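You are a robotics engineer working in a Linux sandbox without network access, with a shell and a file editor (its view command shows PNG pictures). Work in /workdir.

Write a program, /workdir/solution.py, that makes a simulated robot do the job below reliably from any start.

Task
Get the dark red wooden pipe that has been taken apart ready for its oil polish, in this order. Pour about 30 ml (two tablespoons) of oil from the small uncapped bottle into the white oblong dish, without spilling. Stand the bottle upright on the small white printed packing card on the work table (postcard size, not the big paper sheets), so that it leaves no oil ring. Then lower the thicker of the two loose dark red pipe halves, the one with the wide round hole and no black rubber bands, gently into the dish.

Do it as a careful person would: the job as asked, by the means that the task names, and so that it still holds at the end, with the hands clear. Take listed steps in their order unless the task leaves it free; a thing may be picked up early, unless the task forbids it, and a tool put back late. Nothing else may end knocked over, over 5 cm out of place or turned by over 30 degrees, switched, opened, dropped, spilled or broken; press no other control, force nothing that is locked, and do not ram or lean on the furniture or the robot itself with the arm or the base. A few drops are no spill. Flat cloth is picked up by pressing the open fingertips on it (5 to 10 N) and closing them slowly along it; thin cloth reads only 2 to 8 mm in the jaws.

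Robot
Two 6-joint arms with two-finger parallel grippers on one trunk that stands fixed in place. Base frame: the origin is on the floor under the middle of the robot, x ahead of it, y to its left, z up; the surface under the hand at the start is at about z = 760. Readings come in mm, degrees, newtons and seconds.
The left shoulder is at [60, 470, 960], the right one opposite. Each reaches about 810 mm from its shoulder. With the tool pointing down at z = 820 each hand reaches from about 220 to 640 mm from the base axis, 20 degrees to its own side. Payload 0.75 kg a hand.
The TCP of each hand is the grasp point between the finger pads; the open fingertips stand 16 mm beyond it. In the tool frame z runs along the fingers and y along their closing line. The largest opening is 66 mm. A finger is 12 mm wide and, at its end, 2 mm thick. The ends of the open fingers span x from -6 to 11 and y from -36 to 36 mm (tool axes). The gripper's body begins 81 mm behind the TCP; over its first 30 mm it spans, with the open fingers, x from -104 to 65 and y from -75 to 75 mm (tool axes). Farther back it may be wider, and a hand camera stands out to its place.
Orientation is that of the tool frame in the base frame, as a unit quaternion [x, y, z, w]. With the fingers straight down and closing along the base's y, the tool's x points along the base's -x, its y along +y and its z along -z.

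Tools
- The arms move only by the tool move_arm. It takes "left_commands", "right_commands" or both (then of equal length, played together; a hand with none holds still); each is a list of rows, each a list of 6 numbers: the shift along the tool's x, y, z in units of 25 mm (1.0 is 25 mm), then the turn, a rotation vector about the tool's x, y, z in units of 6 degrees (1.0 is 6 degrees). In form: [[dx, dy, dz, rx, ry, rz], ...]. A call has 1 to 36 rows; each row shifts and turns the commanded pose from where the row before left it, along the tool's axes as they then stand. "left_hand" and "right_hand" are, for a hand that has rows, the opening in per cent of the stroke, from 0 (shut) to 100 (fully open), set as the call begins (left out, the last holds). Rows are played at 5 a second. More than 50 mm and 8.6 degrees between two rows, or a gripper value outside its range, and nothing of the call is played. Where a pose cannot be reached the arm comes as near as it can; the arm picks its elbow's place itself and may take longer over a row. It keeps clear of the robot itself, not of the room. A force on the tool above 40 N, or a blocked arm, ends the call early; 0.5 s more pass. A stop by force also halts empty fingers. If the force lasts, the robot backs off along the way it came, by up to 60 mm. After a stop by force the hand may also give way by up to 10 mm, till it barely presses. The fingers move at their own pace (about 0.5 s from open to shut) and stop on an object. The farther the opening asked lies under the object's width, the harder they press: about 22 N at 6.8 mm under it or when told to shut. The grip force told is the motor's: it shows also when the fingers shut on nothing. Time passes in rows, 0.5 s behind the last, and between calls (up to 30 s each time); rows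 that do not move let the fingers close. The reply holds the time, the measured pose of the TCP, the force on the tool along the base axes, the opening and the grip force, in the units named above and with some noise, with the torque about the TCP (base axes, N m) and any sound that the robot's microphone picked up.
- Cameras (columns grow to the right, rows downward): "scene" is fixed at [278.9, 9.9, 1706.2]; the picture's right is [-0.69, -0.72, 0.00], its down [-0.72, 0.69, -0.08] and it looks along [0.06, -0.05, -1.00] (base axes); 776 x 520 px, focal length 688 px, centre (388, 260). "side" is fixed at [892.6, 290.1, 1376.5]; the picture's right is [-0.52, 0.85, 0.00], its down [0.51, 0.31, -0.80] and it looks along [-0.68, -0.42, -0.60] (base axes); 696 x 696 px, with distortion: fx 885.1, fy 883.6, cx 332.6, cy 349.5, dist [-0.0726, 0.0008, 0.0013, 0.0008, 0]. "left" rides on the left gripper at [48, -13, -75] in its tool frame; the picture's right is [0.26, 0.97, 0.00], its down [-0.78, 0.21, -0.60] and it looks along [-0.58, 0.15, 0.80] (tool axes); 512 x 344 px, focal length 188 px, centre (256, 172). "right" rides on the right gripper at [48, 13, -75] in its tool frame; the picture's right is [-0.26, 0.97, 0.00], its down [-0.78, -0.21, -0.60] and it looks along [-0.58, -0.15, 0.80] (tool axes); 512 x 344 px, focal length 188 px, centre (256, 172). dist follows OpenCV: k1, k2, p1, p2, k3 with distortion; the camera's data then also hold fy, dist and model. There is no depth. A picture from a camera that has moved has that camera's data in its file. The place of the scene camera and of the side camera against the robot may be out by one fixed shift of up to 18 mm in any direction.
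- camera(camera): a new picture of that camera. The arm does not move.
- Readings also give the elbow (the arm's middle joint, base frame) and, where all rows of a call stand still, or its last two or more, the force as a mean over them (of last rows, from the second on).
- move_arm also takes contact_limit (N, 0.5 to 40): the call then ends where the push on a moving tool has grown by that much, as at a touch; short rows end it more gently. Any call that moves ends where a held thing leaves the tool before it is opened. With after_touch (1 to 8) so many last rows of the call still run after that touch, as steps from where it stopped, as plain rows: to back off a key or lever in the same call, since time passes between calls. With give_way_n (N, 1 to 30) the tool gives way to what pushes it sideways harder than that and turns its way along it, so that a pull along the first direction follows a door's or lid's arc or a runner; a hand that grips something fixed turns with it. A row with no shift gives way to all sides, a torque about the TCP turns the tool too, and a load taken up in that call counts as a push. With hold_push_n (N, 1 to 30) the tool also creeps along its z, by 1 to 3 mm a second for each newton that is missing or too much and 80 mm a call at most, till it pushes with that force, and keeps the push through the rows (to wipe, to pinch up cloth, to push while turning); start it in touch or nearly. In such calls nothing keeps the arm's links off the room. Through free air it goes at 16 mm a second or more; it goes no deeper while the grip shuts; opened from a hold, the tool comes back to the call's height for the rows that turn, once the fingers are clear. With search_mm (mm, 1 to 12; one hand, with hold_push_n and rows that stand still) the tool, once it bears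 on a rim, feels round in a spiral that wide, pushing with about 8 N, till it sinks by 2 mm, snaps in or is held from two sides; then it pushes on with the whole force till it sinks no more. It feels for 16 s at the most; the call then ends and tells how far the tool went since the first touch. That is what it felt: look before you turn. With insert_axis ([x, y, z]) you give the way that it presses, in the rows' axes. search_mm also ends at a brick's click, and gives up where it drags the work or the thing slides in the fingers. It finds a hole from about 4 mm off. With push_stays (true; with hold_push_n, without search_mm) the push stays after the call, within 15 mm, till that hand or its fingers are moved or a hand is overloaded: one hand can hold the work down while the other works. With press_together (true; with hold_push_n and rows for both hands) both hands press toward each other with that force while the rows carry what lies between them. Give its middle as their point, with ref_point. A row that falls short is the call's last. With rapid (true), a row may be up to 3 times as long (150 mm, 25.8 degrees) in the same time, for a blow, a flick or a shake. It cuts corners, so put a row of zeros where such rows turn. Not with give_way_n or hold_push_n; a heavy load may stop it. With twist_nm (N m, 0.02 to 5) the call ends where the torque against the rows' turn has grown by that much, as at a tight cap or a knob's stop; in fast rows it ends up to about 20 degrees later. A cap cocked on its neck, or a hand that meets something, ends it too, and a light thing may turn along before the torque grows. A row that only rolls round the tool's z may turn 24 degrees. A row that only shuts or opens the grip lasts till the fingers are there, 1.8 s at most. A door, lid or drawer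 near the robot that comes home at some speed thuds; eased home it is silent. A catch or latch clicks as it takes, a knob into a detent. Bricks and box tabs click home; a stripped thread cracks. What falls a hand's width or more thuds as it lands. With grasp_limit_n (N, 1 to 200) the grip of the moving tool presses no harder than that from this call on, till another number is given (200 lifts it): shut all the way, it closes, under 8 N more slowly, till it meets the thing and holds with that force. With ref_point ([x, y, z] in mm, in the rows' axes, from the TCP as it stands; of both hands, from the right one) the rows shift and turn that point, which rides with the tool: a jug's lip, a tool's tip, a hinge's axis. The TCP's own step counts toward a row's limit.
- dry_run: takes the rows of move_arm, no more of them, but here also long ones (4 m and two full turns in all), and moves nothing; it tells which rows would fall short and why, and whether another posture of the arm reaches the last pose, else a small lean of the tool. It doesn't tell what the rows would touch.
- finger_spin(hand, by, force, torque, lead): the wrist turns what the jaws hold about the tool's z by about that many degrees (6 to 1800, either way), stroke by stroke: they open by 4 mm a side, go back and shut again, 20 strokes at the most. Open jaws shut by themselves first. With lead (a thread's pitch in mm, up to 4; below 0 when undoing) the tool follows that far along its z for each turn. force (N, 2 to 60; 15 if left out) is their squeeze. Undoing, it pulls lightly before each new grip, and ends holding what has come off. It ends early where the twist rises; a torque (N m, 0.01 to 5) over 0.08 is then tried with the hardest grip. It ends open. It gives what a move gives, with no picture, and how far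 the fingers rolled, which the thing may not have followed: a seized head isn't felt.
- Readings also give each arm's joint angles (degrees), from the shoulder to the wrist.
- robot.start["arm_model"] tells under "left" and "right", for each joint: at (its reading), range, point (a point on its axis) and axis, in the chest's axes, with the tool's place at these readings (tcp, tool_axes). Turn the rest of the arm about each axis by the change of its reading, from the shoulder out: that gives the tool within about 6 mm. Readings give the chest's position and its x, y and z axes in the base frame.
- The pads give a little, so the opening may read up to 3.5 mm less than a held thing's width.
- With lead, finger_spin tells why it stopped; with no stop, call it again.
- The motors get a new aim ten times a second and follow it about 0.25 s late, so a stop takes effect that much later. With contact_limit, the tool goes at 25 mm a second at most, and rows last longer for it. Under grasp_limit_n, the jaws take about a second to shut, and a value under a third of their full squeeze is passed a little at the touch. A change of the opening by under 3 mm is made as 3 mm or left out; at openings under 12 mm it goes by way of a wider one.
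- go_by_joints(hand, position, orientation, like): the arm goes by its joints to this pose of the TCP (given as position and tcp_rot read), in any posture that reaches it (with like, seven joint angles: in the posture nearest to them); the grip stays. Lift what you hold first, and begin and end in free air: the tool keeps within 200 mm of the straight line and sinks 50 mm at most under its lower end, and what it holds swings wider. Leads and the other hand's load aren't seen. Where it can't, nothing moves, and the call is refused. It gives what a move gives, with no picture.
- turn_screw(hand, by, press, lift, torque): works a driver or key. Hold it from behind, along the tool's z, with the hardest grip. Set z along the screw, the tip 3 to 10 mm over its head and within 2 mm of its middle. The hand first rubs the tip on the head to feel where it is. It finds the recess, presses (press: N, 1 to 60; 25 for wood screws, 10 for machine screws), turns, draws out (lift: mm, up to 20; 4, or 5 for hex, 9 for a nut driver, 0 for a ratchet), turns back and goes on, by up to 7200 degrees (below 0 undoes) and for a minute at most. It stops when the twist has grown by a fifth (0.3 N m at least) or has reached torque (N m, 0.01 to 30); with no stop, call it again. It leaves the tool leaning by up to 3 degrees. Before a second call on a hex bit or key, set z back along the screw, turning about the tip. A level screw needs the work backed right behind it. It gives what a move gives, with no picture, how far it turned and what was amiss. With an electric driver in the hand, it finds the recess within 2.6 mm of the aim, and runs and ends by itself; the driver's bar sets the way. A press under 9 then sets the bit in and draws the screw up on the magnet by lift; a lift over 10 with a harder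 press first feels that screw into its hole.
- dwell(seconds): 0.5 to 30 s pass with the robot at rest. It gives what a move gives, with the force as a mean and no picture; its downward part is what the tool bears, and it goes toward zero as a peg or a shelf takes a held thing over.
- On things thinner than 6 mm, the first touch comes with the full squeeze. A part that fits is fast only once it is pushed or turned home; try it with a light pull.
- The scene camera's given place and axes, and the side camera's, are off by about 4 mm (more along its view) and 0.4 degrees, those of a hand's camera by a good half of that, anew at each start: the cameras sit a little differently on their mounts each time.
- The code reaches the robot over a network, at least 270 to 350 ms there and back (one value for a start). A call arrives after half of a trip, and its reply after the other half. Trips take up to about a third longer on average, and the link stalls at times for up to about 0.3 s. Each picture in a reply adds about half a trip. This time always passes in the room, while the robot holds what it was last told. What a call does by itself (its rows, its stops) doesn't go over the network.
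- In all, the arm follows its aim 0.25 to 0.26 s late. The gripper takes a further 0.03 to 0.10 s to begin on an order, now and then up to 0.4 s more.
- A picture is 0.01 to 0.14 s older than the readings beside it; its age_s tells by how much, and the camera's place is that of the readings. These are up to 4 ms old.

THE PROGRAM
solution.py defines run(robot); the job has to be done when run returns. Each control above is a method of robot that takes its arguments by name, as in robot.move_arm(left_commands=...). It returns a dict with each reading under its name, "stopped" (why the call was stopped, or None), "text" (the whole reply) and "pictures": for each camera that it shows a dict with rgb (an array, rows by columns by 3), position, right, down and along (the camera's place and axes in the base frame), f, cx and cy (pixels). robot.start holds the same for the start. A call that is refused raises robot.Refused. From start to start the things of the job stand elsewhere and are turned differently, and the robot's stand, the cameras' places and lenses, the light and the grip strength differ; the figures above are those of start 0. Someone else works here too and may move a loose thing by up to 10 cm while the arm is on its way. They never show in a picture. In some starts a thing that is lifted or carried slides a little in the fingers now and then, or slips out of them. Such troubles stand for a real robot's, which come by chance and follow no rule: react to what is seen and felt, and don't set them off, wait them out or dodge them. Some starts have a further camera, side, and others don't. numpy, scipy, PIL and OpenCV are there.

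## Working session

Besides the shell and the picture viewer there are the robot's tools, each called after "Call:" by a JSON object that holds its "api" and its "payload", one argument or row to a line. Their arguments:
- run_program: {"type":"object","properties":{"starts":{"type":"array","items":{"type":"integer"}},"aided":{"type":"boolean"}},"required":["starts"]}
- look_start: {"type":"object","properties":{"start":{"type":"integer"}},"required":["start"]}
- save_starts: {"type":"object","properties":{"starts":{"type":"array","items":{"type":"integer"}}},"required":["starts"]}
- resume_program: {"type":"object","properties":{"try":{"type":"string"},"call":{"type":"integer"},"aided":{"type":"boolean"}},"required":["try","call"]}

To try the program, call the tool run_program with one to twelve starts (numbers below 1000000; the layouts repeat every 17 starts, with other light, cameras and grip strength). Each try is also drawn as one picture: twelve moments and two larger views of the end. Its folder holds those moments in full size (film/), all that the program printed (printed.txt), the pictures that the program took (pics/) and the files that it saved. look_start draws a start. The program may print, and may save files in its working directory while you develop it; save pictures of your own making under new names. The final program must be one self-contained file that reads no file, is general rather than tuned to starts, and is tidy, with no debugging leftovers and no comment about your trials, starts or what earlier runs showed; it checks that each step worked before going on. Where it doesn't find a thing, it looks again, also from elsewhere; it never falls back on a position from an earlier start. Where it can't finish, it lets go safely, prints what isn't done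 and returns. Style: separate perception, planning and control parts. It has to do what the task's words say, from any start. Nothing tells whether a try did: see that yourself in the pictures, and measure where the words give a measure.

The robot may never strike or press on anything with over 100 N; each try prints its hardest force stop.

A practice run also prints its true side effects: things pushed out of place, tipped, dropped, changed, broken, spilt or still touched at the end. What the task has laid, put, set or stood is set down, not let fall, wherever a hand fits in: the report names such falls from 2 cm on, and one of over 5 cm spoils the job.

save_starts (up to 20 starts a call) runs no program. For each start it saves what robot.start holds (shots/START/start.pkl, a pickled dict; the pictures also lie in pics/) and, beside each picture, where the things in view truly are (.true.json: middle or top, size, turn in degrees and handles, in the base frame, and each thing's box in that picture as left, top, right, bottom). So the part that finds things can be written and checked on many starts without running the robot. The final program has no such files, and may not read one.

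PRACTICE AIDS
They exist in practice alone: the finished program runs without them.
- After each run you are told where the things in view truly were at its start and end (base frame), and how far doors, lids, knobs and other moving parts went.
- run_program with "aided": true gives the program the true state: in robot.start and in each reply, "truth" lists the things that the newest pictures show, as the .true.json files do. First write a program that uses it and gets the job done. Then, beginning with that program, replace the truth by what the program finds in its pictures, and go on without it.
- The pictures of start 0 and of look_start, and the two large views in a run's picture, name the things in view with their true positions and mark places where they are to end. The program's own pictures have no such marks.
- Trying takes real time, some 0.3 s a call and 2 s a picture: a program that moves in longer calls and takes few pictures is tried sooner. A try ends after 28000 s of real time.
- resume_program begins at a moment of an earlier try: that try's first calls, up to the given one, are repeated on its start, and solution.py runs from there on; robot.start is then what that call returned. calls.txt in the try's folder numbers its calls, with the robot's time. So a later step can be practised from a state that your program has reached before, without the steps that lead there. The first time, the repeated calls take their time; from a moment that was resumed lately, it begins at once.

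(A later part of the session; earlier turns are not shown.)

View /workdir/runs/034_start394/film.png

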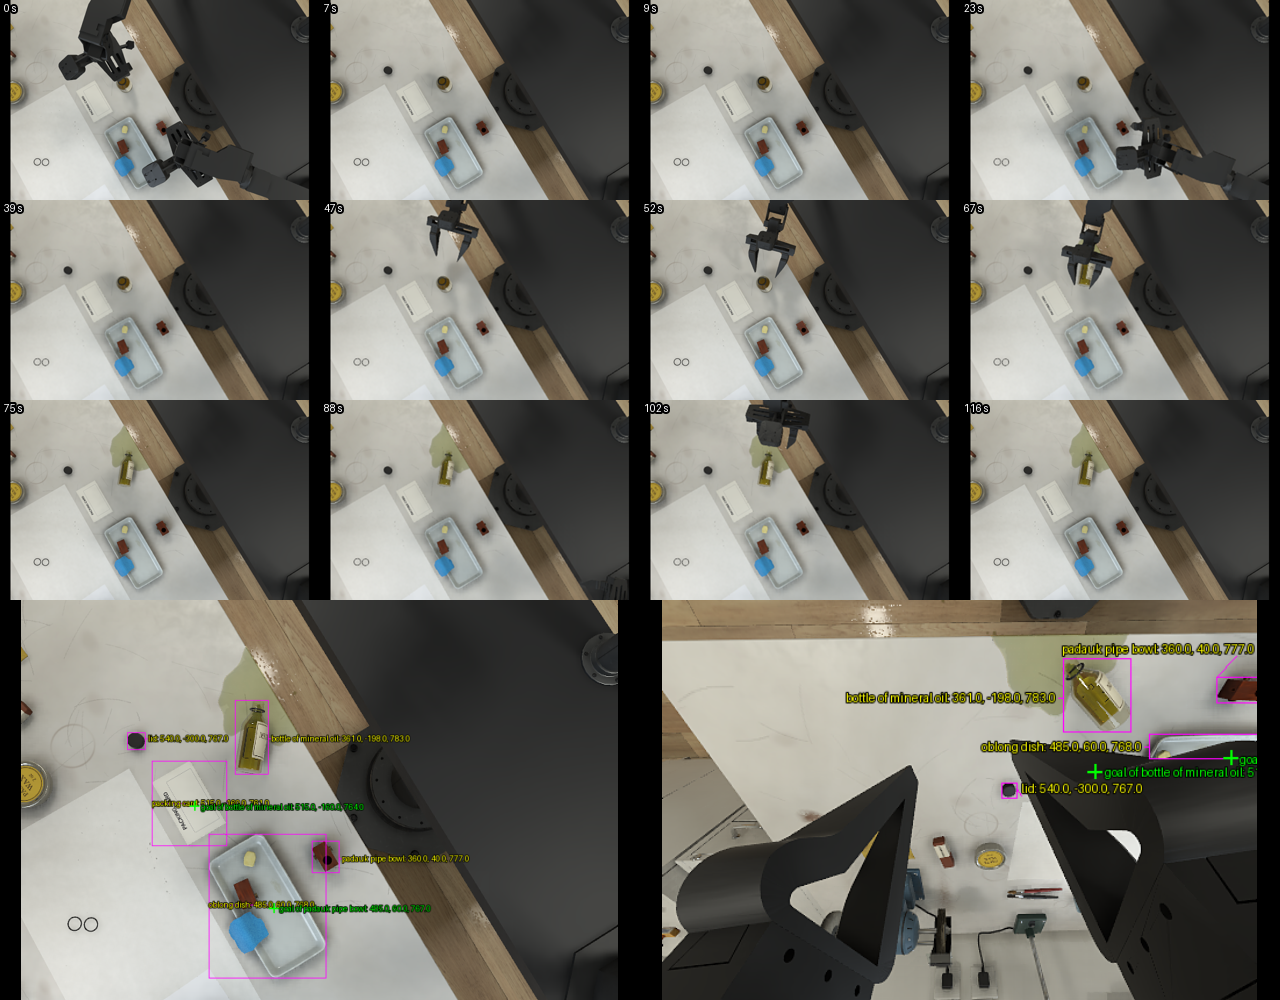

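```bash
cd /workdir && ls && cat build.sh && wc -l src/*.py && cat src/a_base.py
```

```text
__pycache__
build.sh
dev
pics
runs
shots
solution.py
src
start0
viz
#!/bin/bash
cd /workdir; cat src/[a-d]_*.py > solution.py
if [ "$1" = dev ]; then cat dev/tail.py >> solution.py; fi
python3 -m py_compile solution.py
  189 src/a_base.py
  708 src/b_perception.py
  340 src/c_planning.py
  463 src/d_control.py
 1700 total
"""Oil a wooden pipe: pour 30 ml into the dish, stand the bottle on the card, lay the pipe bowl in the dish.

The file has three parts. Perception fits the known shapes of the things to the pictures, and with
them the errors of the arms' joint readings. Planning picks grips, spots and paths that keep clear
of everything. Control moves the arms, and checks each step before it goes on.
Lengths are in mm, angles in radians, places in the robot's base frame.
"""
import copy
import itertools
from collections import namedtuple
from functools import lru_cache

import cv2
import numpy as np
from scipy import ndimage
from scipy.spatial import cKDTree
from scipy.spatial.transform import Rotation

DEG = np.pi / 180
UP = np.array([0.0, 0.0, 1.0])
HANDS = ("left", "right")
OTHER = dict(zip(HANDS, HANDS[::-1]))

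OIL_WANTED = 30.0          # ml
OIL_PER_TILT = 4.8 / DEG   # ml that rise above the lip of the nearly level bottle as it tilts on
PUDDLE_DEPTH = 2.5         # the depth to which the oil spreads on a flat floor
TABLE_Z = 760.0
FULL_OPENING = 66.0

DISH_HALF = (112.0, 55.0)
DISH_RIM_HALF = (110.2, 52.4)
DISH_FLOOR_HALF = (100.0, 43.0)
DISH_FLOOR_Z, DISH_RIM_Z, DISH_CONTENTS_Z = 4.0, 16.0, 28.0
CARD_HALF, CARD_Z = (63.5, 38.0), 1.8
BOTTLE_RADIUS, BOTTLE_HEIGHT, SHOULDER_Z = 23.0, 123.0, 90.0
WALL_RADIUS, OIL_RADIUS, OIL_BOTTOM_Z = 22.3, 20.8, 3.0
RING_RADIUS, RING_THICKNESS, RING_Z = 11.6, 3.2, 108.0
BOWL_HALF = (22.2, 12.7)   # a wedge, tall at its -x end, where the hole is
BOWL_TALL, BOWL_LOW = 34.7, 22.6
BOWL_PINS = (-14.0, 20.0)  # how far its brass pins reach to either side
HOLE_X, HOLE_RADIUS = -7.6, 7.3


class Failure(Exception):
    """A step that cannot be done."""


class Setback(Failure):
    """A step that did not work, and may be tried again."""


def unit(v):
    v = np.asarray(v, float)
    return v / np.maximum(np.linalg.norm(v, axis=-1, keepdims=True), 1e-12)


def turn(rotvec):
    return cv2.Rodrigues(np.asarray(rotvec, float))[0]


def yawed(angle):
    return turn(UP * angle)


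def rotvec(matrix):
    return Rotation.from_matrix(matrix).as_rotvec()


def bearing(v):
    return np.arctan2(v[1], v[0])


class Pose(namedtuple("Pose", "p R")):
    """A place and an orientation; the columns of R are the frame's axes."""

    def apply(self, points):
        return np.asarray(points, float) @ self.R.T + self.p

    def inverse(self):
        return Pose(-self.R.T @ self.p, self.R.T)

    def __matmul__(self, other):
        return Pose(self.apply(other.p), self.R @ other.R)

    def shifted(self, by):
        return Pose(self.p + by, self.R)

    def to(self, goal):
        """The shift and the rotation vector that lead to the goal."""
        return np.concatenate([goal.p - self.p, rotvec(goal.R @ self.R.T)])


def small_move(six):
    return Pose(np.asarray(six[:3], float), turn(six[3:]))


def read_pose(reading, hand):
    return Pose(np.array(reading[hand + "_position"], float),
                Rotation.from_quat(reading[hand + "_tcp_rot"]).as_matrix())


def slab(*sections):
    """The corners of a convex body, from its cross-sections (z, least x, most x, least y, most y)."""
    return np.array([[x, y, z] for z, x0, x1, y0, y1 in sections for x in (x0, x1) for y in (y0, y1)], float)


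def block(xs, ys, zs):
    return slab((zs[0], *xs, *ys), (zs[1], *xs, *ys))


PLATFORM = block((-300, 187), (-700, 700), (780, 852))
PALM = [block((-30, 28), (-75, 75), (-135, -81)), block((-125, -30), (-26, 26), (-155, -92)),
        block((28, 65), (-25, 25), (-97, -73)), block((-35, 35), (-35, 35), (-220, -135))]


def fingers(opening):
    y = opening / 2
    tip, middle, root = (17, -7, 10, y, y + 4), (-35, -20, 20, y, y + 22), (-81, -32, 32, y, y + 34)
    return [body * [1, side, 1] for body in (slab(tip, middle), slab(middle, root)) for side in (-1, 1)]


class Chain:
    """The kinematics of one arm: waist, shoulder, elbow, forearm roll, wrist pitch and wrist roll."""

    ELBOW, FOREARM_ROLL, WRIST_PITCH, WRIST_ROLL = 2, 3, 4, 5
    TIGHTEST_FOLD = 163 * DEG      # of the elbow, with the hand still clear of the upper arm
    LEVER = np.array([1.0, 1.0, 1.0, 120.0, 120.0, 120.0])

    def __init__(self, start, hand):
        model = start["arm_model"][hand]
        chest = Pose(np.array(start["chest position"], float), np.array(start["chest axes"], float).T)
        limits = np.radians(model["range"])
        self.hand = hand
        self.moving = np.flatnonzero(limits[:, 1] > limits[:, 0])
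        self.limits = limits[self.moving] + [5 * DEG, -5 * DEG]
        self.limits[self.ELBOW, 1] = self.TIGHTEST_FOLD
        self.zero = np.radians(model["at"])[self.moving]
        self.points = chest.apply(np.array(model["point"])[self.moving])
        self.axes = unit(np.array(model["axis"])[self.moving] @ chest.R.T)
        self.tool = Pose(chest.apply(model["tcp"]),
                         Rotation.from_matrix(chest.R @ np.array(model["tool_axes"]).T).as_matrix())
        self.shoulder = self.points[1]

    def read(self, reading):
        return np.radians(reading[self.hand + "_joint angles"])[self.moving]

    def links(self, q):
        """The tool's pose, and a point and the direction of each joint's axis."""
        pose, points, axes = Pose(np.zeros(3), np.eye(3)), [], []
        for point, axis, angle in zip(self.points, self.axes, q - self.zero):
            points.append(pose.apply(point))
            axes.append(pose.R @ axis)
            step = turn(axis * angle)
            pose = pose @ Pose(point - step @ point, step)
        return pose @ self.tool, np.array(points), np.array(axes)

    def pose(self, q):
        return self.links(q)[0]

    def limbs(self, q):
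        """The upper arm and the forearm as convex bodies."""
        _, points, axes = self.links(q)
        frames = [(points[1], points[2], 55), (points[2], points[4], 40)]
        return [Pose(a, np.column_stack([axes[2], np.cross(unit(b - a), axes[2]), unit(b - a)])).apply(
            block((-half, half), (-half, half), (-25, np.linalg.norm(b - a) + 25))) for a, b, half in frames]

    def step(self, q, error, roll_damping):
        """The change of the joints that makes good a small error of the tool's pose."""
        pose, points, axes = self.links(q)
        slopes = np.vstack([np.cross(axes, pose.p - points).T, axes.T]) * self.LEVER[:, None]
        damping = np.full(6, 4.0)
        damping[self.FOREARM_ROLL] = roll_damping
        return np.linalg.solve(slopes.T @ slopes + np.diag(damping ** 2), slopes.T @ (error * self.LEVER))

    def solve(self, goal, q=None):
        """The joints (near q) that reach the goal, without rolling the forearm if that will do; None if out of reach."""
        if q is None:
            swing = bearing(goal.apply(-100 * UP) - self.shoulder) - bearing(self.points[4] - self.shoulder)
            q = np.array([self.zero[0] + swing * np.sign(self.axes[0, 2]), 25 * DEG, 100 * DEG, 0, 0, 0])
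        for roll_damping in (1e6, 4.0):
            for _ in range(20):
                error = self.pose(q).to(goal)
                step = self.step(q, error, roll_damping)
                if np.abs(step).max() < 2e-4:
                    break
                q = np.clip(q + step * min(1, 0.7 / np.abs(step).max()), *self.limits.T)
            if np.linalg.norm(error[:3]) < 0.6 and np.linalg.norm(error[3:]) < 1.5 * DEG:
                return q
        return None
```

```bash
cd /workdir && cat src/c_planning.py
```

```text
# ======================================================================================
# Planning
# ======================================================================================

Grip = namedtuple("Grip", "hand tool opening")          # the tool's pose in the thing's frame
Pour = namedtuple("Pour", "spot side pitch height")     # the spot is in the dish's frame

BOTTLE_GRIP_Z, BOWL_GRIP = 52.0, np.array([-11.5, 0.0, 24.0])
BOWL_OPENING = 47.0
FINGER_MIDDLE = np.array([2.5, 0.0, 0.0])
STANDOFF = 100.0           # how far before a grip the straight approach begins
CARRY_HEIGHT = 50.0        # of a load's underside over the table
POUR_FOOT_HEIGHT = 60.0    # of the bottle's foot over the table, while it is over the dish
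FIRST_TILT, LAST_TILT = 70 * DEG, 100 * DEG
POUR_TILTS = (85 * DEG, LAST_TILT, FIRST_TILT, 40 * DEG, 0)    # the tilts to keep room for, the usual one first


@lru_cache(maxsize=None)
def gripper_points(opening):
    """Points strewn over the gripper, in the tool's frame."""
    points = []
    for corners in fingers(opening) + PALM:
        counts = [int(np.linalg.norm(corners[k] - corners[0]) / 22) + 2 for k in (4, 2, 1)]
        grid = np.stack(np.meshgrid(*[np.linspace(0, 1, count) for count in counts])).reshape(3, -1)
        points.append(np.column_stack([ndimage.map_coordinates(corners[:, k].reshape(2, 2, 2), grid, order=1)
                                       for k in range(3)]))
    return np.vstack(points)


def block_distance(points, corners):
    """From each point to an upright block."""
    low, high = corners.min(0), corners.max(0)
    beyond = np.maximum(low - points, points - high)
    return np.linalg.norm(np.maximum(beyond, 0), axis=1) + np.minimum(beyond.max(1), 0)


def pointing(heading, pitch, roll):
    """The tool's orientation, with its fingers pitched down from the level heading."""
    return yawed(heading) @ turn([0, np.pi / 2 + pitch, 0]) @ yawed(roll)


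def cost_of(option):
    return option[0]


def stretch(q):
    """By how many degrees the elbow is straighter than is good: a stretched arm feels its own friction as a push."""
    return max(0, 50 - q[Chain.ELBOW] / DEG)


def backed_off(tool, distance):
    return tool.shifted(distance * (0.2 * UP - tool.R[:, 2]))


class Planner:
    """Chooses poses and paths, as true joint angles, for the world as it is known."""

    SOLIDS = {"dish": DISH_BLOCK,
              "bowl": block((-BOWL_HALF[0], BOWL_HALF[0]), BOWL_PINS, (0, BOWL_TALL))}

    def __init__(self, world):
        self.world = world
        self.chains = world.chains

    def arm_points(self, hand, q, opening=None):
        """Points on the arm, and how far the arm reaches round each."""
        tool, joints, _ = self.chains[hand].links(q)
        gripper = tool.apply(gripper_points(round(opening or self.world.opening(hand))))
        limbs = np.vstack([np.linspace(joints[2], joints[4], 8), np.linspace(joints[1], joints[2], 8)[3:]])
        return np.vstack([gripper, limbs]), np.concatenate([np.zeros(len(gripper)), np.full(len(limbs), 50.0)])

    def clearance(self, hand, q, ignore=(), opening=None):
        """The least gap between the arm with its load and everything else; "load" and things may be ignored."""
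        world, load = self.world, self.world.load(hand)
        points, radii = self.arm_points(hand, q, opening)
        if load and "load" not in ignore:
            carried = (self.chains[hand].pose(q) @ world.in_hand(load)).apply(HULLS[load])
            points, radii = np.vstack([points, carried]), np.concatenate([radii, np.zeros(len(carried))])
        gaps = [points[:, 2] - world.table, block_distance(points, PLATFORM)]
        for name in set(world.floors) - set(ignore) - {"card"}:
            local = world.pose(name).inverse().apply(points)
            if name == "bottle":
                local[:, 0], local[:, 1] = np.hypot(local[:, 0], local[:, 1]), 0
            gaps.append(block_distance(local, self.SOLIDS.get(name, BOTTLE_CORNERS)))
        if "arm" not in ignore:
            gaps.append(self.arm_gaps(points, OTHER[hand], world.joints(OTHER[hand])))
        return (np.min(gaps, 0) - radii).min()

    def arm_gaps(self, points, hand, q):
        others, radii = self.arm_points(hand, q)
        distances, nearest = cKDTree(others).query(points)
        return distances - radii[nearest] - 15

    def in_plane(self, hand, rider, target, pitch, roll):
        """The tool's pose in the arm's own upright plane that brings a point of the tool's frame to the target."""
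        offset = pointing(0, pitch, roll) @ rider
        reach = target - self.chains[hand].shoulder
        heading = bearing(reach) - np.arcsin(np.clip(offset[1] / np.hypot(*reach[:2]), -1, 1))
        return Pose(target - yawed(heading) @ offset, pointing(heading, pitch, roll))

    def route(self, hand, goal):
        """Joint angles to pass through on the way to the goal, over things if they are in the way.

        An end that lies close to something is left with a widening gap, if that can be done.
        """
        chain, start = self.chains[hand], self.world.joints(hand)
        ends = [(chain.pose(q).p, self.clearance(hand, q) - 3) for q in (start, goal)]
        lifts = [[[]] + [[raised] for raised in (chain.solve(chain.pose(q).shifted(h * UP), q) for h in (40, 100, 170))
                         if raised is not None] for q in (start, goal)]

        def is_clear(q, widening):
            needed = min(gap + widening * np.linalg.norm(chain.pose(q).p - place) for place, gap in ends)
            return self.clearance(hand, q) >= min(20, needed)

        for widening, (i, j) in itertools.product((0.25, 0), sorted(np.ndindex(*map(len, lifts)), key=sum)):
            way = [start] + lifts[0][i] + lifts[1][j] + [goal]
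            if all(is_clear(q, widening) for a, b in zip(way, way[1:])
                   for q in np.linspace(a, b, int(np.abs(b - a).max() / (4 * DEG)) + 2)[1:]):
                return way[1:]
        raise Setback(f"there is no free way for the {hand} arm")

    def line(self, hand, tool):
        """Joint angles that lead the tool straight to this pose; None if the arm cannot go all the way."""
        now, way = self.world.tool(hand), [self.world.joints(hand)]
        span = now.to(tool)
        for share in np.linspace(0, 1, int(np.linalg.norm(span[:3]) / 25) + 2)[1:]:
            way.append(self.chains[hand].solve(Pose(now.p + share * span[:3], turn(share * span[3:]) @ now.R), way[-1]))
            if way[-1] is None:
                return None
        return way[1:]

    def reach(self, hand, tool):
        q = self.chains[hand].solve(tool)
        if q is None:
            raise Setback(f"the {hand} arm cannot reach far enough")
        return q

    def gap_at(self, hand, tools, **options):
        """The least clearance at these poses of the tool; far below zero if one is out of reach."""
        least = np.inf
        for tool in tools:
            q = self.chains[hand].solve(tool)
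            if q is None:
                return -1e3
            least = min(least, self.clearance(hand, q, **options))
        return least

    def rest(self, hand):
        """The tool's pose out of the way of the work and of the scene camera."""
        place = np.array([340.0, 0.85 * self.chains[hand].shoulder[1], self.world.table + 300])
        if self.world.load(hand) == "bottle":
            return self.bottle_at(place + [60, 0, -190])
        return self.in_plane(hand, np.zeros(3), place, 90 * DEG, 0)

    def view(self, hand, target, distance, pitch, roll):
        """The tool's pose that shows the target to the hand's camera, clear of the fingers."""
        return self.in_plane(hand, self.world.mounts[hand].apply(distance * unit([0, -0.42, 1])), target, pitch, roll)

    def views(self, hand, target):
        """Some different views of the target, with a wide berth round the arm."""
        for pitch, roll in ((85, 30), (60, -30), (70, 0), (50, 25)):
            for distance in (310, 370, 430):
                tool = self.view(hand, target, distance, pitch * DEG, roll * DEG)
                if self.gap_at(hand, [tool]) > 55:
                    yield tool
                    break

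    def search_views(self, hand):
        """Views from high up that together cover the work area."""
        side = np.sign(self.chains[hand].shoulder[1])
        for (x, y), pitch in itertools.product(((420, 60), (370, 220), (480, -110)), (80, 62)):
            tool = self.view(hand, np.array([x, side * y, self.world.table]), 380, pitch * DEG, 0)
            if self.gap_at(hand, [tool]) > 90:
                yield tool

    def nearest_hands(self, place):
        return sorted(HANDS, key=lambda hand: np.linalg.norm(place - self.chains[hand].shoulder))

    def approach_gap(self, name, grip):
        tool = self.world.pose(name) @ grip.tool
        return self.gap_at(grip.hand, [backed_off(tool, d) for d in (0, STANDOFF / 2, STANDOFF)],
                           ignore=(name, "arm"), opening=grip.opening)

    def bottle_grips(self):
        """For each hand a grip round the bottle's middle, as level as its surroundings allow, with its cost."""
        bottle = self.world.pose("bottle")
        for rank, hand in enumerate(self.nearest_hands(bottle.p)):
            options = []
            for pitch, swing in itertools.product((30, 36, 44, 52, 60), (0, -12, 12, -24, 24, -36, 36)):
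                tool = bottle.inverse() @ self.in_plane(hand, -3 * UP, bottle.p + BOTTLE_GRIP_Z * UP, pitch * DEG, 0)
                grip = Grip(hand, Pose(np.zeros(3), yawed(swing * DEG)) @ tool, FULL_OPENING)
                cost = pitch + 0.3 * abs(swing) + 30 * rank
                if all(cost < other for other, _ in options):
                    gap = self.approach_gap("bottle", grip)
                    options += [(cost + 2 * max(0, 20 - gap), grip)] if gap > 4 else []
            yield from sorted(options, key=cost_of)[:1]

    def bottle_grip(self, floor=None):
        """The best grip with which the bottle can be brought to the card, and be poured on the floor if one is given."""
        for _, grip in sorted(self.bottle_grips(), key=cost_of):
            ahead = Planner(copy.deepcopy(self.world))
            ahead.world.take("bottle", grip.hand, self.world.pose("bottle") @ grip.tool)
            reaches_card = self.chains[grip.hand].solve(ahead.holding("bottle", ahead.bottle_place(), 0)) is not None
            if reaches_card and (floor is None or any(ahead.pours(floor))):
                return grip
        raise Failure("neither hand can take the bottle to where it must go")

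    def bottle_at(self, target, rider=0.0, tilt=0.0, side=0, pitch=None):
        """The tool's pose that brings a point on the held bottle's axis to the target, tilted by the wrist's roll."""
        bottle = self.world.in_hand("bottle")
        axis = bottle.R[:, 2]
        level = np.arcsin(-axis[2])
        pitch = level if pitch is None else level + (pitch - level) * min(1, tilt / FIRST_TILT)
        swing = np.arccos(np.clip((np.cos(tilt) + np.sin(pitch) * axis[2]) / (np.cos(level) * np.cos(pitch)), -1, 1))
        return self.in_plane(self.world.held["bottle"][0], bottle.apply(rider * UP), target, pitch,
                             side * swing - bearing(-axis))

    def holding(self, name, place, height):
        """The tool's pose with the held thing this high over the place."""
        return place.shifted(height * UP) @ self.world.in_hand(name).inverse()

    def bottle_place(self):
        """The held bottle's pose on the middle of the card."""
        return self.bottle_at(self.world.pose("card").p + CARD_Z * UP) @ self.world.in_hand("bottle")

    def pouring(self, pour, tilt):
        """The tool's pose with the bottle's mouth over the spot, and its foot clear of the dish."""
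        foot_below_mouth = BOTTLE_HEIGHT * np.cos(tilt) + BOTTLE_RADIUS * np.sin(tilt)
        mouth = self.world.pose("dish").apply(pour.spot)
        mouth[2] = self.world.table + max(pour.height, POUR_FOOT_HEIGHT + foot_below_mouth)
        return self.bottle_at(mouth, BOTTLE_HEIGHT, tilt, pour.side, pour.pitch)

    def spots(self, floor, hand):
        """Places to pour on: bare floor well inside the dish, then one nearer to its middle."""
        inside = (DISH_FLOOR_HALF - np.abs(floor.cells[..., :2])).min(-1)
        merit = np.minimum(floor.room + 10, inside) - 0.04 * np.linalg.norm(
            self.world.pose("dish").apply(floor.cells) - self.chains[hand].shoulder, axis=-1)
        ranked = floor.cells.reshape(-1, 3)[np.argsort(-merit.ravel())[:1500]]
        nearer = ranked[(np.abs(ranked[:, 0]) < abs(ranked[0, 0]) - 40) & (floor.lookup(floor.room, ranked) > 14)]
        return [ranked[0], *nearer[:1]]

    def pours(self, floor, spot=None):
        """Ways to pour, on the given spot or on any good one, each as low as it can be, with their costs."""
        hand = self.world.held["bottle"][0]
        places = self.spots(floor, hand) if spot is None else [spot]
        for (rank, place), side, pitch in itertools.product(enumerate(places), (-1, 1), (28, 18, 8)):
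            for height in range(88, 135, 9):
                pour = Pour(place, side, pitch * DEG, height)
                if self.gap_at(hand, (self.pouring(pour, tilt) for tilt in POUR_TILTS), ignore=("arm",)) > 14:
                    q = self.reach(hand, self.pouring(pour, POUR_TILTS[0]))
                    yield height + 20 * rank + 2 * max(0, 10 - abs(q[Chain.WRIST_PITCH]) / DEG) + 2 * stretch(q), pour
                    break

    def pour(self, floor, pictures, spot=None):
        """The pour that the cameras see best, with the view for the free hand; None if there is none."""
        options = []
        for cost, pour in sorted(self.pours(floor, spot), key=cost_of)[:5]:
            share, view = self.watch(OTHER[self.world.held["bottle"][0]], floor, pour, pictures)
            options.append((cost - 60 * share, (pour, view)))
        return min(options, key=cost_of)[1] if options else None

    def side_views(self, hand, name, postures):
        """Views of a thing (distance, tool, joints) that keep clear of the other arm in each of these postures."""
        for distance, pitch, roll in itertools.product((250, 320, 390), (28, 40, 55, 70), (-45, 0, 45)):
            tool = self.view(hand, self.world.pose(name).p, distance, pitch * DEG, roll * DEG)
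            q = self.chains[hand].solve(tool)
            if q is not None and self.clearance(hand, q, ignore=("arm",)) > 45:
                points = self.arm_points(hand, q)[0]
                if all(self.arm_gaps(points, OTHER[hand], posture).min() > 45 for posture in postures):
                    yield distance, tool, q

    def watch(self, hand, floor, pour, pictures):
        """How much of the floor round the spot can be seen during a pour, and the free hand's view that helps most."""
        world, pourer, scene = self.world, OTHER[hand], pictures["scene"]
        postures = [self.reach(pourer, self.pouring(pour, tilt)) for tilt in POUR_TILTS]
        screens = world.bodies(pourer, postures[0])
        weights = (floor.room > 0) / (1 + (np.linalg.norm(floor.cells - pour.spot, axis=-1) / 40) ** 2)
        covered = floor.in_view(scene, world.eye(scene), screens)
        options = [(np.average(covered, weights=weights), None)]
        for distance, tool, q in self.side_views(hand, "dish", postures + [world.joints(pourer)]):
            own = floor.in_view(pictures[hand], tool @ world.mounts[hand],
                                screens + [tool.apply(finger) for finger in fingers(FULL_OPENING)])
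            left = covered & floor.in_view(scene, world.eye(scene), world.bodies(hand, q))
            options.append((np.average((own | left) + 0.3 * own * 250 / distance, weights=weights), tool))
        return max(options, key=lambda option: option[0])

    def witness(self, hand, name, lens):
        """A view for the free hand, steep if it can be, that shows most of a thing that the other arm is over."""
        world, options = self.world, []
        pose, posture = world.pose(name), world.joints(OTHER[hand])
        outline = pose.apply(np.vstack([edge.points for edge in SHAPES[name](500 * UP)]))
        for distance, tool, _ in self.side_views(hand, name, [posture]):
            eye = tool @ world.mounts[hand]
            screens = world.bodies(OTHER[hand], posture) + [tool.apply(f) for f in fingers(world.opening(hand))]
            seen = lens.sample(lens.shadow(eye, screens), lens.project(eye, outline)) < 0.5
            options.append((seen.mean() + 2 * min(unit(eye.p - pose.p)[2], 0.7) - distance / 1000, tool))
        return max(options, key=lambda option: option[0])[1] if options else None

    def bowl_places(self, floor):
        """Poses for the bowl in the dish's frame with room for the fingers, the roomiest first."""
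        outline = np.vstack([self.SOLIDS["bowl"][:4] * scale for scale in (1, 0.5, (0, 1, 0), (1, 0, 0))]
                            + [BOWL_GRIP + [x, side * (BOWL_OPENING / 2 + 3), 0] for x in (-12, 12) for side in (-1, 1)])
        spots, places = floor.cells[floor.room > 12], []
        for yaw in np.arange(24) * 15 * DEG:
            room = floor.lookup(floor.room, spots[:, None] + outline @ yawed(yaw).T).min(1)
            ease = room + 0.02 * floor.lookup(floor.room, spots)
            places += [(room[i], Pose(spots[i], yawed(yaw))) for i in np.argsort(-ease)[:1] if room[i] > 0]
        return sorted(places, key=lambda place: -place[0])

    def bowl_place(self, grip, floor):
        """The best pose in the dish's frame for a bowl held like this, with its merit; None if there is none."""
        dish, best = self.world.pose("dish"), None
        for room, place in self.bowl_places(floor):
            if best and room < best[0]:
                break
            tool = dish @ place @ grip.tool
            gap = self.gap_at(grip.hand, [tool.shifted(1.3 * CARRY_HEIGHT * UP), backed_off(tool, STANDOFF / 2), tool.shifted(20 * UP)],
                              ignore=("dish", "bowl", "load", "arm"), opening=grip.opening)
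            if gap > 8:
                merit = room - max(0, 25 - gap) - 0.5 * stretch(self.reach(grip.hand, tool.shifted(1.3 * CARRY_HEIGHT * UP)))
                best = (merit, place) if best is None or merit > best[0] else best
        return best

    def bowl_grip(self, floor):
        """A grip across the bowl's tall end, leaning as little as the reach to the dish allows."""
        for hand in self.nearest_hands(self.world.pose("bowl").p):
            options = []
            for lean, flip in itertools.product((0, -12, 12, -24, 24), (0, np.pi)):
                tool = Pose(BOWL_GRIP, pointing(0, (90 + lean) * DEG, flip)) @ Pose(-FINGER_MIDDLE, np.eye(3))
                grip = Grip(hand, tool, BOWL_OPENING)
                gap = self.approach_gap("bowl", grip)
                place = self.bowl_place(grip, floor) if gap > -8 else None
                if place:
                    wrist = self.reach(hand, self.world.pose("bowl") @ grip.tool)[Chain.WRIST_ROLL]
                    options.append((place[0] + min(gap, 5) - 0.2 * abs(lean) - abs(wrist), grip))
            if options:
                return max(options, key=lambda option: option[0])[1]
        raise Failure("there is no way to take the pipe bowl to the dish")
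```

```bash
cd /workdir && sed -n 1,420p src/d_control.py
```

```text
# ======================================================================================
# Control
# ======================================================================================

WIDTHS = {"bottle": (39.0, 50.0), "bowl": (20.0, 38.0)}      # what the jaws may read on each thing
SQUEEZES = {"bottle": 32.0, "bowl": 0.0}                     # full force, yet too wide to pinch the bottle's neck
BRISK, CAREFUL, SLOW = 32.0, 14.0, 4.0     # mm a row
SLIDE_LIMITS = {"bottle": 15.0, "bowl": 13.0}
DEEPEST_FEEL = 40.0                        # how far under the expected height a load is felt down to
BEARING_PUSH = 15.0                        # N: more than the joints' friction shows on the way down
STEADY_STREAM = 10.0                       # ml to keep above the lip while pouring
AFTERFLOW = 0.4                            # the share of these that runs out while the bottle is righted
ATTEMPTS = 8


class Arms:
    """Plays paths as rows, and makes up for the joints' errors, sag and friction."""

    def __init__(self, robot, world):
        self.robot, self.world, self.chains = robot, world, world.chains
        self.command = {hand: self.chains[hand].read(world.reading) for hand in HANDS}
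        self.lead = {hand: np.zeros(6) for hand in HANDS}      # of the command over the reading that it aims at

    def _aim(self, hand):
        return self.command[hand] - self.lead[hand]

    @staticmethod
    def _friction(q, way):
        """How far each joint rests behind its command, after moving this way; most when the shoulder lifts."""
        forward = np.array([0, 0.6, 0.4, 0, 0, 0]) * DEG
        back = np.array([0, 0.9 * DEG + 0.019 * q[1], 0.3 * DEG, 0, 0, 0])
        return np.where(way > 0, forward, -back)

    def _call(self, hand, commands, **options):
        """Plays one row for each of these joint commands, and tells whether the arm could take them all."""
        poses = [self.chains[hand].pose(q) for q in [self.command[hand], *commands]]
        steps = [before.inverse() @ after for before, after in zip(poses, poses[1:])]
        rows = np.round([[*step.p / 25, *rotvec(step.R) / (6 * DEG)] for step in steps], 6).tolist()
        reply = self.world.reading = self.robot.move_arm(**{hand + "_commands": rows}, **options)
        complete = not reply["stopped"] and "out of reach" not in reply["text"]
        if reply["stopped"]:
            self.lead[hand] = np.zeros(6)
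        self.command[hand] = commands[-1] if complete else self.chains[hand].read(reply) + self.lead[hand]
        load = self.world.load(hand)
        if load and not self.holds(hand, load):
            self.world.forget(load)
            raise Setback(f"the {load} slipped out of the fingers")
        if reply["stopped"]:
            raise Setback(f"the {hand} arm was stopped: {reply['stopped']}")
        return complete

    def _play(self, hand, aims, pace):
        chain, commands = self.chains[hand], [self.command[hand]]
        for aim in aims:
            way = aim - (commands[-1] - self.lead[hand])
            self.lead[hand] = np.where(np.abs(way) > 0.2 * DEG, self._friction(aim, way), self.lead[hand])
            q, goal = commands[-1], aim + self.lead[hand]
            span = chain.pose(q).to(chain.pose(goal))
            turning = max(np.linalg.norm(span[3:]), np.abs(goal - q).max()) / DEG
            commands += list(np.linspace(q, goal, int(max(np.linalg.norm(span[:3]), 5 * turning) / pace) + 2)[1:])
        commands = commands[1:] + commands[-1:]
        self.world.stir(hand, 0.2 if len(commands) > 6 else 0.7)
        return all(self._call(hand, commands[first:first + 36]) for first in range(0, len(commands), 36))

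    def follow(self, hand, way, pace):
        """Goes through these true joint angles; where the arm falls short, it goes on from there."""
        for _ in range(4):
            if self._play(hand, [q - self.world.joint_errors(hand) for q in way], pace):
                return
            way = way[np.linalg.norm(way - self.world.joints(hand), axis=1).argmin():]
        raise Setback(f"the {hand} arm cannot follow its path")

    def nudge(self, hand, tool, pace=CAREFUL):
        """Moves the command on by what the tool lacks of this nearby pose."""
        step = self.chains[hand].step(self.world.joints(hand), self.world.tool(hand).to(tool), 30.0)
        self._play(hand, [self._aim(hand) + step], pace)

    def roll(self, hand, hinge, angle):
        """Turns the tool this far about the hinge by its last joint alone, which keeps the arm from jerking."""
        axis = self.chains[hand].links(self.world.joints(hand))[2][Chain.WRIST_ROLL]
        self._play(hand, [self._aim(hand) + [0, 0, 0, 0, 0, angle / (hinge @ axis)]], CAREFUL)

    def settle(self, hand, tool, within):
        for _ in range(5):
            error = self.world.tool(hand).to(tool)
            if np.linalg.norm(error[:3]) < within and np.linalg.norm(error[3:]) < within * DEG:
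                return
            self.nudge(hand, tool)

    def grip(self, hand, opening):
        self._call(hand, [self.command[hand]] * 5, **{hand + "_hand": 100 * opening / FULL_OPENING})

    def holds(self, hand, name):
        return WIDTHS[name][0] < self.world.opening(hand) < WIDTHS[name][1]

    def push(self, hand):
        return self.world.reading[hand + "_contact_force"][2]

    def wait(self, seconds):
        self.world.reading = self.robot.dwell(seconds=float(seconds))


class Job:
    """The steps of the job, each with its checks."""

    def __init__(self, robot):
        self.robot = robot
        self.world = World(robot.start, {hand: Chain(robot.start, hand) for hand in HANDS})
        self.planner = Planner(self.world)
        self.arms = Arms(robot, self.world)
        self.pictures = {camera: Picture(camera, robot.start["pictures"][camera]) for camera in HANDS + ("scene",)}
        self.floor = None
        self.taken_from = {}
        self.doubted = {}          # of each thing, the place at which it was last missed
        self.balked = set()        # the things that have once come to bear too high
        self.load_in_sight = False
        self.source = None         # where the oil lands, in the dish's frame
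        self.oil = 0.0
        self.tipped = False
        self.pouring_tilt = FIRST_TILT
        self.undone = ["pour the oil", "stand the bottle on the card", "lower the pipe bowl into the dish"]

    # ---- moving

    def pace(self, hand):
        return CAREFUL if self.world.load(hand) else BRISK

    def go(self, hand, tool):
        self.arms.follow(hand, self.planner.route(hand, self.planner.reach(hand, tool)), self.pace(hand))

    def glide(self, hand, tool):
        way = self.planner.line(hand, tool)
        if way is None:
            raise Setback(f"the {hand} arm cannot go straight on")
        self.arms.follow(hand, way, CAREFUL)

    def back_off(self, hand):
        """Draws a low, empty hand straight away from whatever is between its fingers."""
        tool = self.world.tool(hand)
        if tool.p[2] < self.world.table + 140:
            for goal in (backed_off(tool, STANDOFF), backed_off(tool, STANDOFF / 2), tool.shifted(STANDOFF * UP)):
                if self.planner.line(hand, goal):
                    return self.glide(hand, goal)

    def rest(self, hand):
        goal = self.planner.rest(hand)
        if np.linalg.norm(self.world.tool(hand).p - goal.p) > 50:
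            if not self.world.load(hand):
                self.back_off(hand)
            self.go(hand, goal)

    # ---- looking

    def picture(self, camera):
        self.pictures[camera] = Picture(camera, self.robot.camera(camera=camera)["pictures"][camera])
        return self.pictures[camera]

    def look(self, camera):
        """Takes a picture, and gives the verdicts on the camera's own load and on the things that stand about."""
        picture, load = self.picture(camera), camera in HANDS and self.world.load(camera)
        verdicts = {load: self.world.follow(picture, load)} if load else {}
        return {**verdicts, **self.world.observe(picture, list(self.world.floors))}

    def witness(self, hand, name):
        """The verdict of the free hand, which goes to look at the thing if need be, and comes back."""
        def judge():
            return self.world.observe(self.picture(hand), list(self.world.floors), learn=False)[name]

        if judge():
            return True
        before, view = self.world.tool(hand), self.planner.witness(hand, name, self.pictures[hand])
        if view is None:
            return None
        self.go(hand, view)
        verdict = judge()
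        self.go(hand, before)
        return verdict

    def confirm(self, name, hand):
        """Checks that the thing a hand has come to is still in its place, and has it sought anew if that is in doubt.

        The scene camera judges best. Where a doubt has come to nothing before, any camera may
        clear the thing, and it may also stay hidden.
        """
        place = self.world.pose(name).p
        wary = np.linalg.norm(place - self.doubted.get(name, 0)) > 5
        verdicts = {self.look("scene")[name]}
        if not (wary and False in verdicts):
            verdicts.add(self.look(hand)[name])
            if True not in verdicts:
                verdicts.add(self.witness(OTHER[hand], name))
        if True not in verdicts and (wary or False in verdicts):
            self.doubted[name] = place
            self.world.forget(name)
            raise Setback(f"the {name} is not seen where it was")

    def viewpoints(self):
        """Pictures to search: from above, then with the arms out of the way, then from the free hands."""
        yield self.picture("scene")
        for hand in sorted(HANDS, key=lambda hand: bool(self.world.load(hand))):
            if np.linalg.norm(self.world.tool(hand).p - self.planner.rest(hand).p) > 50:
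                self.rest(hand)
                yield self.picture("scene")
        for hand in HANDS:
            if not self.world.load(hand):
                for tool in self.planner.search_views(hand):
                    self.go(hand, tool)
                    yield self.picture(hand)
                self.rest(hand)

    def locate(self, name):
        """Finds a thing whose place is unknown or has changed."""
        self.world.forget(name)
        if not any(self.world.discover(picture, name) for picture in self.viewpoints()):
            raise Failure(f"the {name} is nowhere to be seen standing on the table")

    def refresh(self):
        """Checks all things from above, and finds those that are missing or were moved."""
        picture = self.picture("scene")
        verdicts = self.world.observe(picture, list(self.world.floors))
        for name in SHAPES:
            if name not in self.world.held and verdicts.get(name, False) is False:
                self.locate(name)

    def survey(self):
        """Finds the things, and learns each arm's errors from views of them."""
        for hand in HANDS:
            self.rest(hand)
        self.refresh()
        for hand in HANDS:
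            near = min(HULLS, key=lambda name: np.linalg.norm(self.world.pose(name).p - self.world.chains[hand].shoulder))
            target, good = np.mean([self.world.pose(name).p for name in ("dish", "card", near, near)], 0), 0
            for tool in self.planner.views(hand, target):
                self.go(hand, tool)
                good += sum(map(bool, self.look(hand).values())) >= 2
                if good == 2:
                    break
            self.rest(hand)
            if not good:
                raise Setback(f"the {hand} hand's camera does not show the things where they should be")
        self.refresh()
        self.floor = DishFloor(self.world, self.pictures["scene"])
        self.floor.note_dry(self.pictures["scene"])

    # ---- taking and setting down

    def pick(self, name, grip):
        world, hand = self.world, grip.hand
        self.rest(OTHER[hand])
        if abs(world.opening(hand) - FULL_OPENING) > 3:
            self.arms.grip(hand, FULL_OPENING)
        self.go(hand, backed_off(world.pose(name) @ grip.tool, STANDOFF))
        for distance in (STANDOFF / 2, 12, None):
            self.confirm(name, hand)
            if distance:
                self.glide(hand, backed_off(world.pose(name) @ grip.tool, distance))
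            if distance == STANDOFF / 2 and grip.opening < FULL_OPENING:
                self.arms.grip(hand, grip.opening)
        self.arms.settle(hand, world.pose(name) @ grip.tool, 2.0)
        self.taken_from[name] = world.pose(name)
        self.arms.grip(hand, SQUEEZES[name])
        if not self.arms.holds(hand, name):
            self.arms.grip(hand, grip.opening)
            world.forget(name)
            raise Setback(f"the fingers did not close on the {name}")
        world.take(name, hand, world.tool(hand))
        self.load_in_sight = self.look(hand)[name]
        lifted = world.tool(hand).shifted(CARRY_HEIGHT * UP)
        self.glide(hand, lifted)
        self.arms.settle(hand, lifted, 6.0)
        self.check_hold(name)

    def sits_well(self, name):
        """Whether a held thing still lies in the fingers much as it was taken."""
        before, self.load_in_sight = self.load_in_sight, self.look(self.world.held[name][0])[name]
        return self.world.slid(name) < SLIDE_LIMITS[name] and (self.load_in_sight or not before)

    def put_back(self, name):
        """Sets a held thing down where it was taken; a bottle that may be oily goes on the card."""
        on_card = name == "bottle" and self.tipped and self.world.knows("card")
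        place = self.planner.bottle_place() if on_card else self.taken_from[name]
        self.go(self.world.held[name][0], self.planner.holding(name, place, CARRY_HEIGHT))
        self.set_down(name, place)

    def check_hold(self, name):
        if not self.sits_well(name):
            self.put_back(name)
            raise Setback(f"the {name} slid in the fingers")

    def set_down(self, name, place):
        """Lowers the held thing in short steps till it bears on what is under it, and lets go."""
        world, hand = self.world, self.world.held[name][0]
        self.look(hand)
        self.arms.nudge(hand, self.planner.holding(name, place, 18))
        in_sight = self.look(hand)[name]
        stalls, height = 0, world.pose(name).p[2] - place.p[2]
        while stalls < (2 if height < 5 else 5) and self.arms.push(hand) < BEARING_PUSH and height > -DEEPEST_FEEL:
            self.arms.nudge(hand, self.planner.holding(name, place, height - np.clip(height - 7, 2.5, 8)), SLOW)
            before, height = height, world.pose(name).p[2] - place.p[2]
            stalls = stalls + 1 if before - height < 0.8 else 0
        if height <= -DEEPEST_FEEL or (in_sight and height > 12 and name not in self.balked):
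            self.balked.add(name)
            self.glide(hand, self.planner.holding(name, place, CARRY_HEIGHT))
            raise Setback(f"the {name} does not come to stand at the height it should")
        world.release(name, place.p[2] - world.table)
        self.arms.grip(hand, FULL_OPENING if name == "bottle" else BOWL_OPENING)
        self.rest(hand)

    # ---- the steps

    def take_bottle(self, floor=None):
        if "bottle" not in self.world.held:
            self.refresh()
            self.pick("bottle", self.planner.bottle_grip(floor))
        return self.world.held["bottle"][0]

    def gauge(self, cameras):
        """The least and the most oil that the dish may hold; a Setback if the dish is gone."""
        pictures = [self.picture(camera) for camera in cameras]
        verdicts = (self.world.observe(picture, ["dish"], learn=False)["dish"] for picture in pictures)
        if next((verdict for verdict in verdicts if verdict is not None), True) is False:
            self.world.forget("dish")
            raise Setback("the dish is no longer where it was")
        return self.floor.oil(pictures, self.source)

    def dose(self, hand, pour, cameras):
        """Tilts on step by step so that the stream never dies down, as a trickle may creep along the bottle."""
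        puddle, _ = self.gauge(cameras)
        if not self.tipped:
            for camera in cameras:
                self.floor.note_dry(self.pictures[camera])
            self.tipped, puddle = True, 0.0
        stream, before, poured, pending = Stream(self.world, puddle), self.oil, 0.0, 0.0
        while self.oil < OIL_WANTED - 1:
            wanted = min(STEADY_STREAM, OIL_WANTED + 3 - before - poured)
            step = np.clip((wanted - pending) / OIL_PER_TILT, 0, 2 * DEG)
            self.pouring_tilt += step
            if self.pouring_tilt > LAST_TILT:
                raise Failure(f"the bottle gave only about {self.oil:.0f} ml")
            if poured < 0.5:
                self.arms.nudge(hand, self.planner.pouring(pour, self.pouring_tilt))
            else:
                self.arms.roll(hand, unit(np.cross(UP, self.world.pose("bottle").R[:, 2])), step)
            stream.update(*self.gauge(cameras))
            poured, pending = stream.amounts()
            self.oil = before + poured + AFTERFLOW * pending

    def tilt_through(self, hand, pour, tilts, pace):
        self.arms.follow(hand, [self.planner.reach(hand, self.planner.pouring(pour, tilt)) for tilt in tilts], pace)

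    def pour_oil(self):
        world, planner, hand = self.world, self.planner, self.take_bottle(self.floor)
        plan = planner.pour(self.floor, self.pictures, self.source if self.tipped else None)
        if plan is None:
            self.put_back("bottle")
            raise Setback(f"the {hand} hand cannot pour into the dish")
        (pour, view), watcher = plan, OTHER[hand]
        self.source, cameras = pour.spot, ["scene"]
        if view is not None:
            self.go(watcher, view)
            cameras.append(watcher)
            self.look(watcher)
        self.gauge(cameras)
        self.go(hand, planner.pouring(pour, 0))
        self.check_hold("bottle")
        self.confirm("dish", hand)
        self.pouring_tilt = max(FIRST_TILT, self.pouring_tilt - 5 * DEG)
        try:
            self.tilt_through(hand, pour, np.linspace(0, FIRST_TILT, 6)[1:], CAREFUL)
            self.look(hand)
            self.arms.settle(hand, planner.pouring(pour, FIRST_TILT), 4.0)
            self.dose(hand, pour, cameras)
        finally:
            if "bottle" in world.held:
                self.tilt_through(hand, pour._replace(height=pour.height + 10), np.linspace(FIRST_TILT, 0, 4), 2 * CAREFUL)
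                self.arms.wait(2)
                self.look(hand)
                self.rest(watcher)
                self.go(hand, planner.holding("bottle", planner.bottle_place(), CARRY_HEIGHT))
        _, most = self.gauge(["scene"])
        if most < 0.73 * OIL_WANTED:
            self.oil = most
            raise Setback("there is too little oil in the dish")
        print(f"The dish holds about {self.oil:.0f} ml of oil.")

    def bottle_on_card(self):
        return self.world.within("bottle", "card", np.subtract(CARD_HALF, BOTTLE_RADIUS))

    def stand_bottle(self):
        world, hand = self.world, self.take_bottle()
        self.go(hand, self.planner.holding("bottle", self.planner.bottle_place(), CARRY_HEIGHT))
        self.confirm("card", hand)
        self.set_down("bottle", self.planner.bottle_place())
        self.refresh()
        if not self.bottle_on_card():
            raise Setback("the bottle does not stand wholly on the card")

    def lower_bowl(self):
        world = self.world
        if "bowl" not in world.held:
            self.refresh()
            self.pick("bowl", self.planner.bowl_grip(self.floor))
        hand = world.held["bowl"][0]
        choice = self.planner.bowl_place(Grip(hand, world.in_hand("bowl").inverse(), BOWL_OPENING), self.floor)
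        if choice is None:
            raise Failure("there is no room for the pipe bowl in the dish")
        self.go(hand, self.planner.holding("bowl", world.pose("dish") @ choice[1], CARRY_HEIGHT))
        self.confirm("dish", hand)
        self.set_down("bowl", world.pose("dish") @ choice[1])
        self.refresh()
        if not world.within("bowl", "dish", DISH_FLOOR_HALF):
            raise Setback("the pipe bowl is not in the dish")

    def attempt(self, step):
        for number in range(1, ATTEMPTS + 1):
            try:
                if number > 1:
                    self.recover()
```

```bash
cd /workdir && sed -n 421,900p src/d_control.py
```

```text
                return step()
            except Setback as setback:
                if number == ATTEMPTS:
                    raise
                print(f"Trying again, as {setback}.")

    def recover(self):
        """Clears the empty hands away and brings the picture of the table up to date."""
        for hand in HANDS:
            if not self.world.load(hand):
                if self.world.opening(hand) < BOWL_OPENING - 5:
                    self.arms.grip(hand, BOWL_OPENING)
                self.rest(hand)
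        self.refresh()

    def do(self):
        self.attempt(self.survey)
        for step in (self.pour_oil, self.stand_bottle, self.lower_bowl):
            self.attempt(step)
            self.undone.pop(0)
        if not self.bottle_on_card():
            self.undone.append("stand the bottle on the card again")
            self.attempt(self.stand_bottle)

    def leave_safely(self):
        """Puts back what a hand still holds, and clears the hands away."""
        for name in list(self.world.held):
            self.put_back(name)
        for hand in HANDS:
            self.rest(hand)


def run(robot):
    job = Job(robot)
    try:
        job.do()
        print("The job is done.")
    except (Failure, robot.Refused) as failure:
        print(f"Stopped, as {failure}. Not done: {'; '.join(job.undone)}.")
        try:
            job.leave_safely()
        except (Failure, robot.Refused) as trouble:
            print(f"The hands could not be cleared away, as {trouble}.")
```

```bash
cd /workdir && ls runs | tail -30; ls dev | tr '\n' ' '; echo; grep -l "slipped out" runs/*/printed.txt
```

```text
031_start380
032_start368
032_start372
032_start376
032_start378
032_start380
033_start357
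033_start365
033_start371
033_start378
033_start381
033_start382
033_start383
033_start384
033_start385
033_start386
033_start387
033_start388
034_start389
034_start390
034_start391
034_start392
034_start393
034_start394
034_start395
034_start396
034_start397
034_start398
034_start399
034_start400
__pycache__ _all.py calib.py crop.py dose.py drop.py e2.py e3.py e30.py e31.py e32.py e4.py e40.py e5.py e6.py e60.py e61.py e62.py e63.py e64.py e65.py e66.py e70.py e71.py e80.py e81.py e82.py e83.py e84.py e85.py ed.py exp.sh exp_tpl.py flow.py flow2.py flow3.py geo.py h.py held.pkl holds inject.py kin.py left.py level.py level2.py lib.py midpour.py mont.py per.py poses.pkl replay.py replay018.py show.py t1.py t10.py t11.py t12.py t13.py t14.py t15.py t16.py t17.py t18.py t19.py t2.py t20.py t21.py t22.py t23.py t24.py t3.py t30.py t31.py t32.py t33.py t4.py t40.py t41.py t42.py t5.py t50.py t51.py t6.py t60.py t61.py t62.py t63.py t64.py t65.py t66.py t67.py t68.py t69.py t7.py t8.py t9.py tail.py 
runs/009_start1/printed.txt
runs/010_start2/printed.txt
runs/016_start213/printed.txt
runs/016_start214/printed.txt
runs/018_start248/printed.txt
runs/028_start281/printed.txt
runs/028_start326/printed.txt
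runs/028_start327/printed.txt
runs/028_start329/printed.txt
runs/028_start335/printed.txt
runs/029_start326/printed.txt
runs/029_start333/printed.txt
runs/029_start335/printed.txt
runs/029_start341/printed.txt
runs/029_start344/printed.txt
runs/029_start348/printed.txt
runs/030_start365/printed.txt
runs/031_start371/printed.txt
runs/032_start378/printed.txt
runs/034_start394/printed.txt
```

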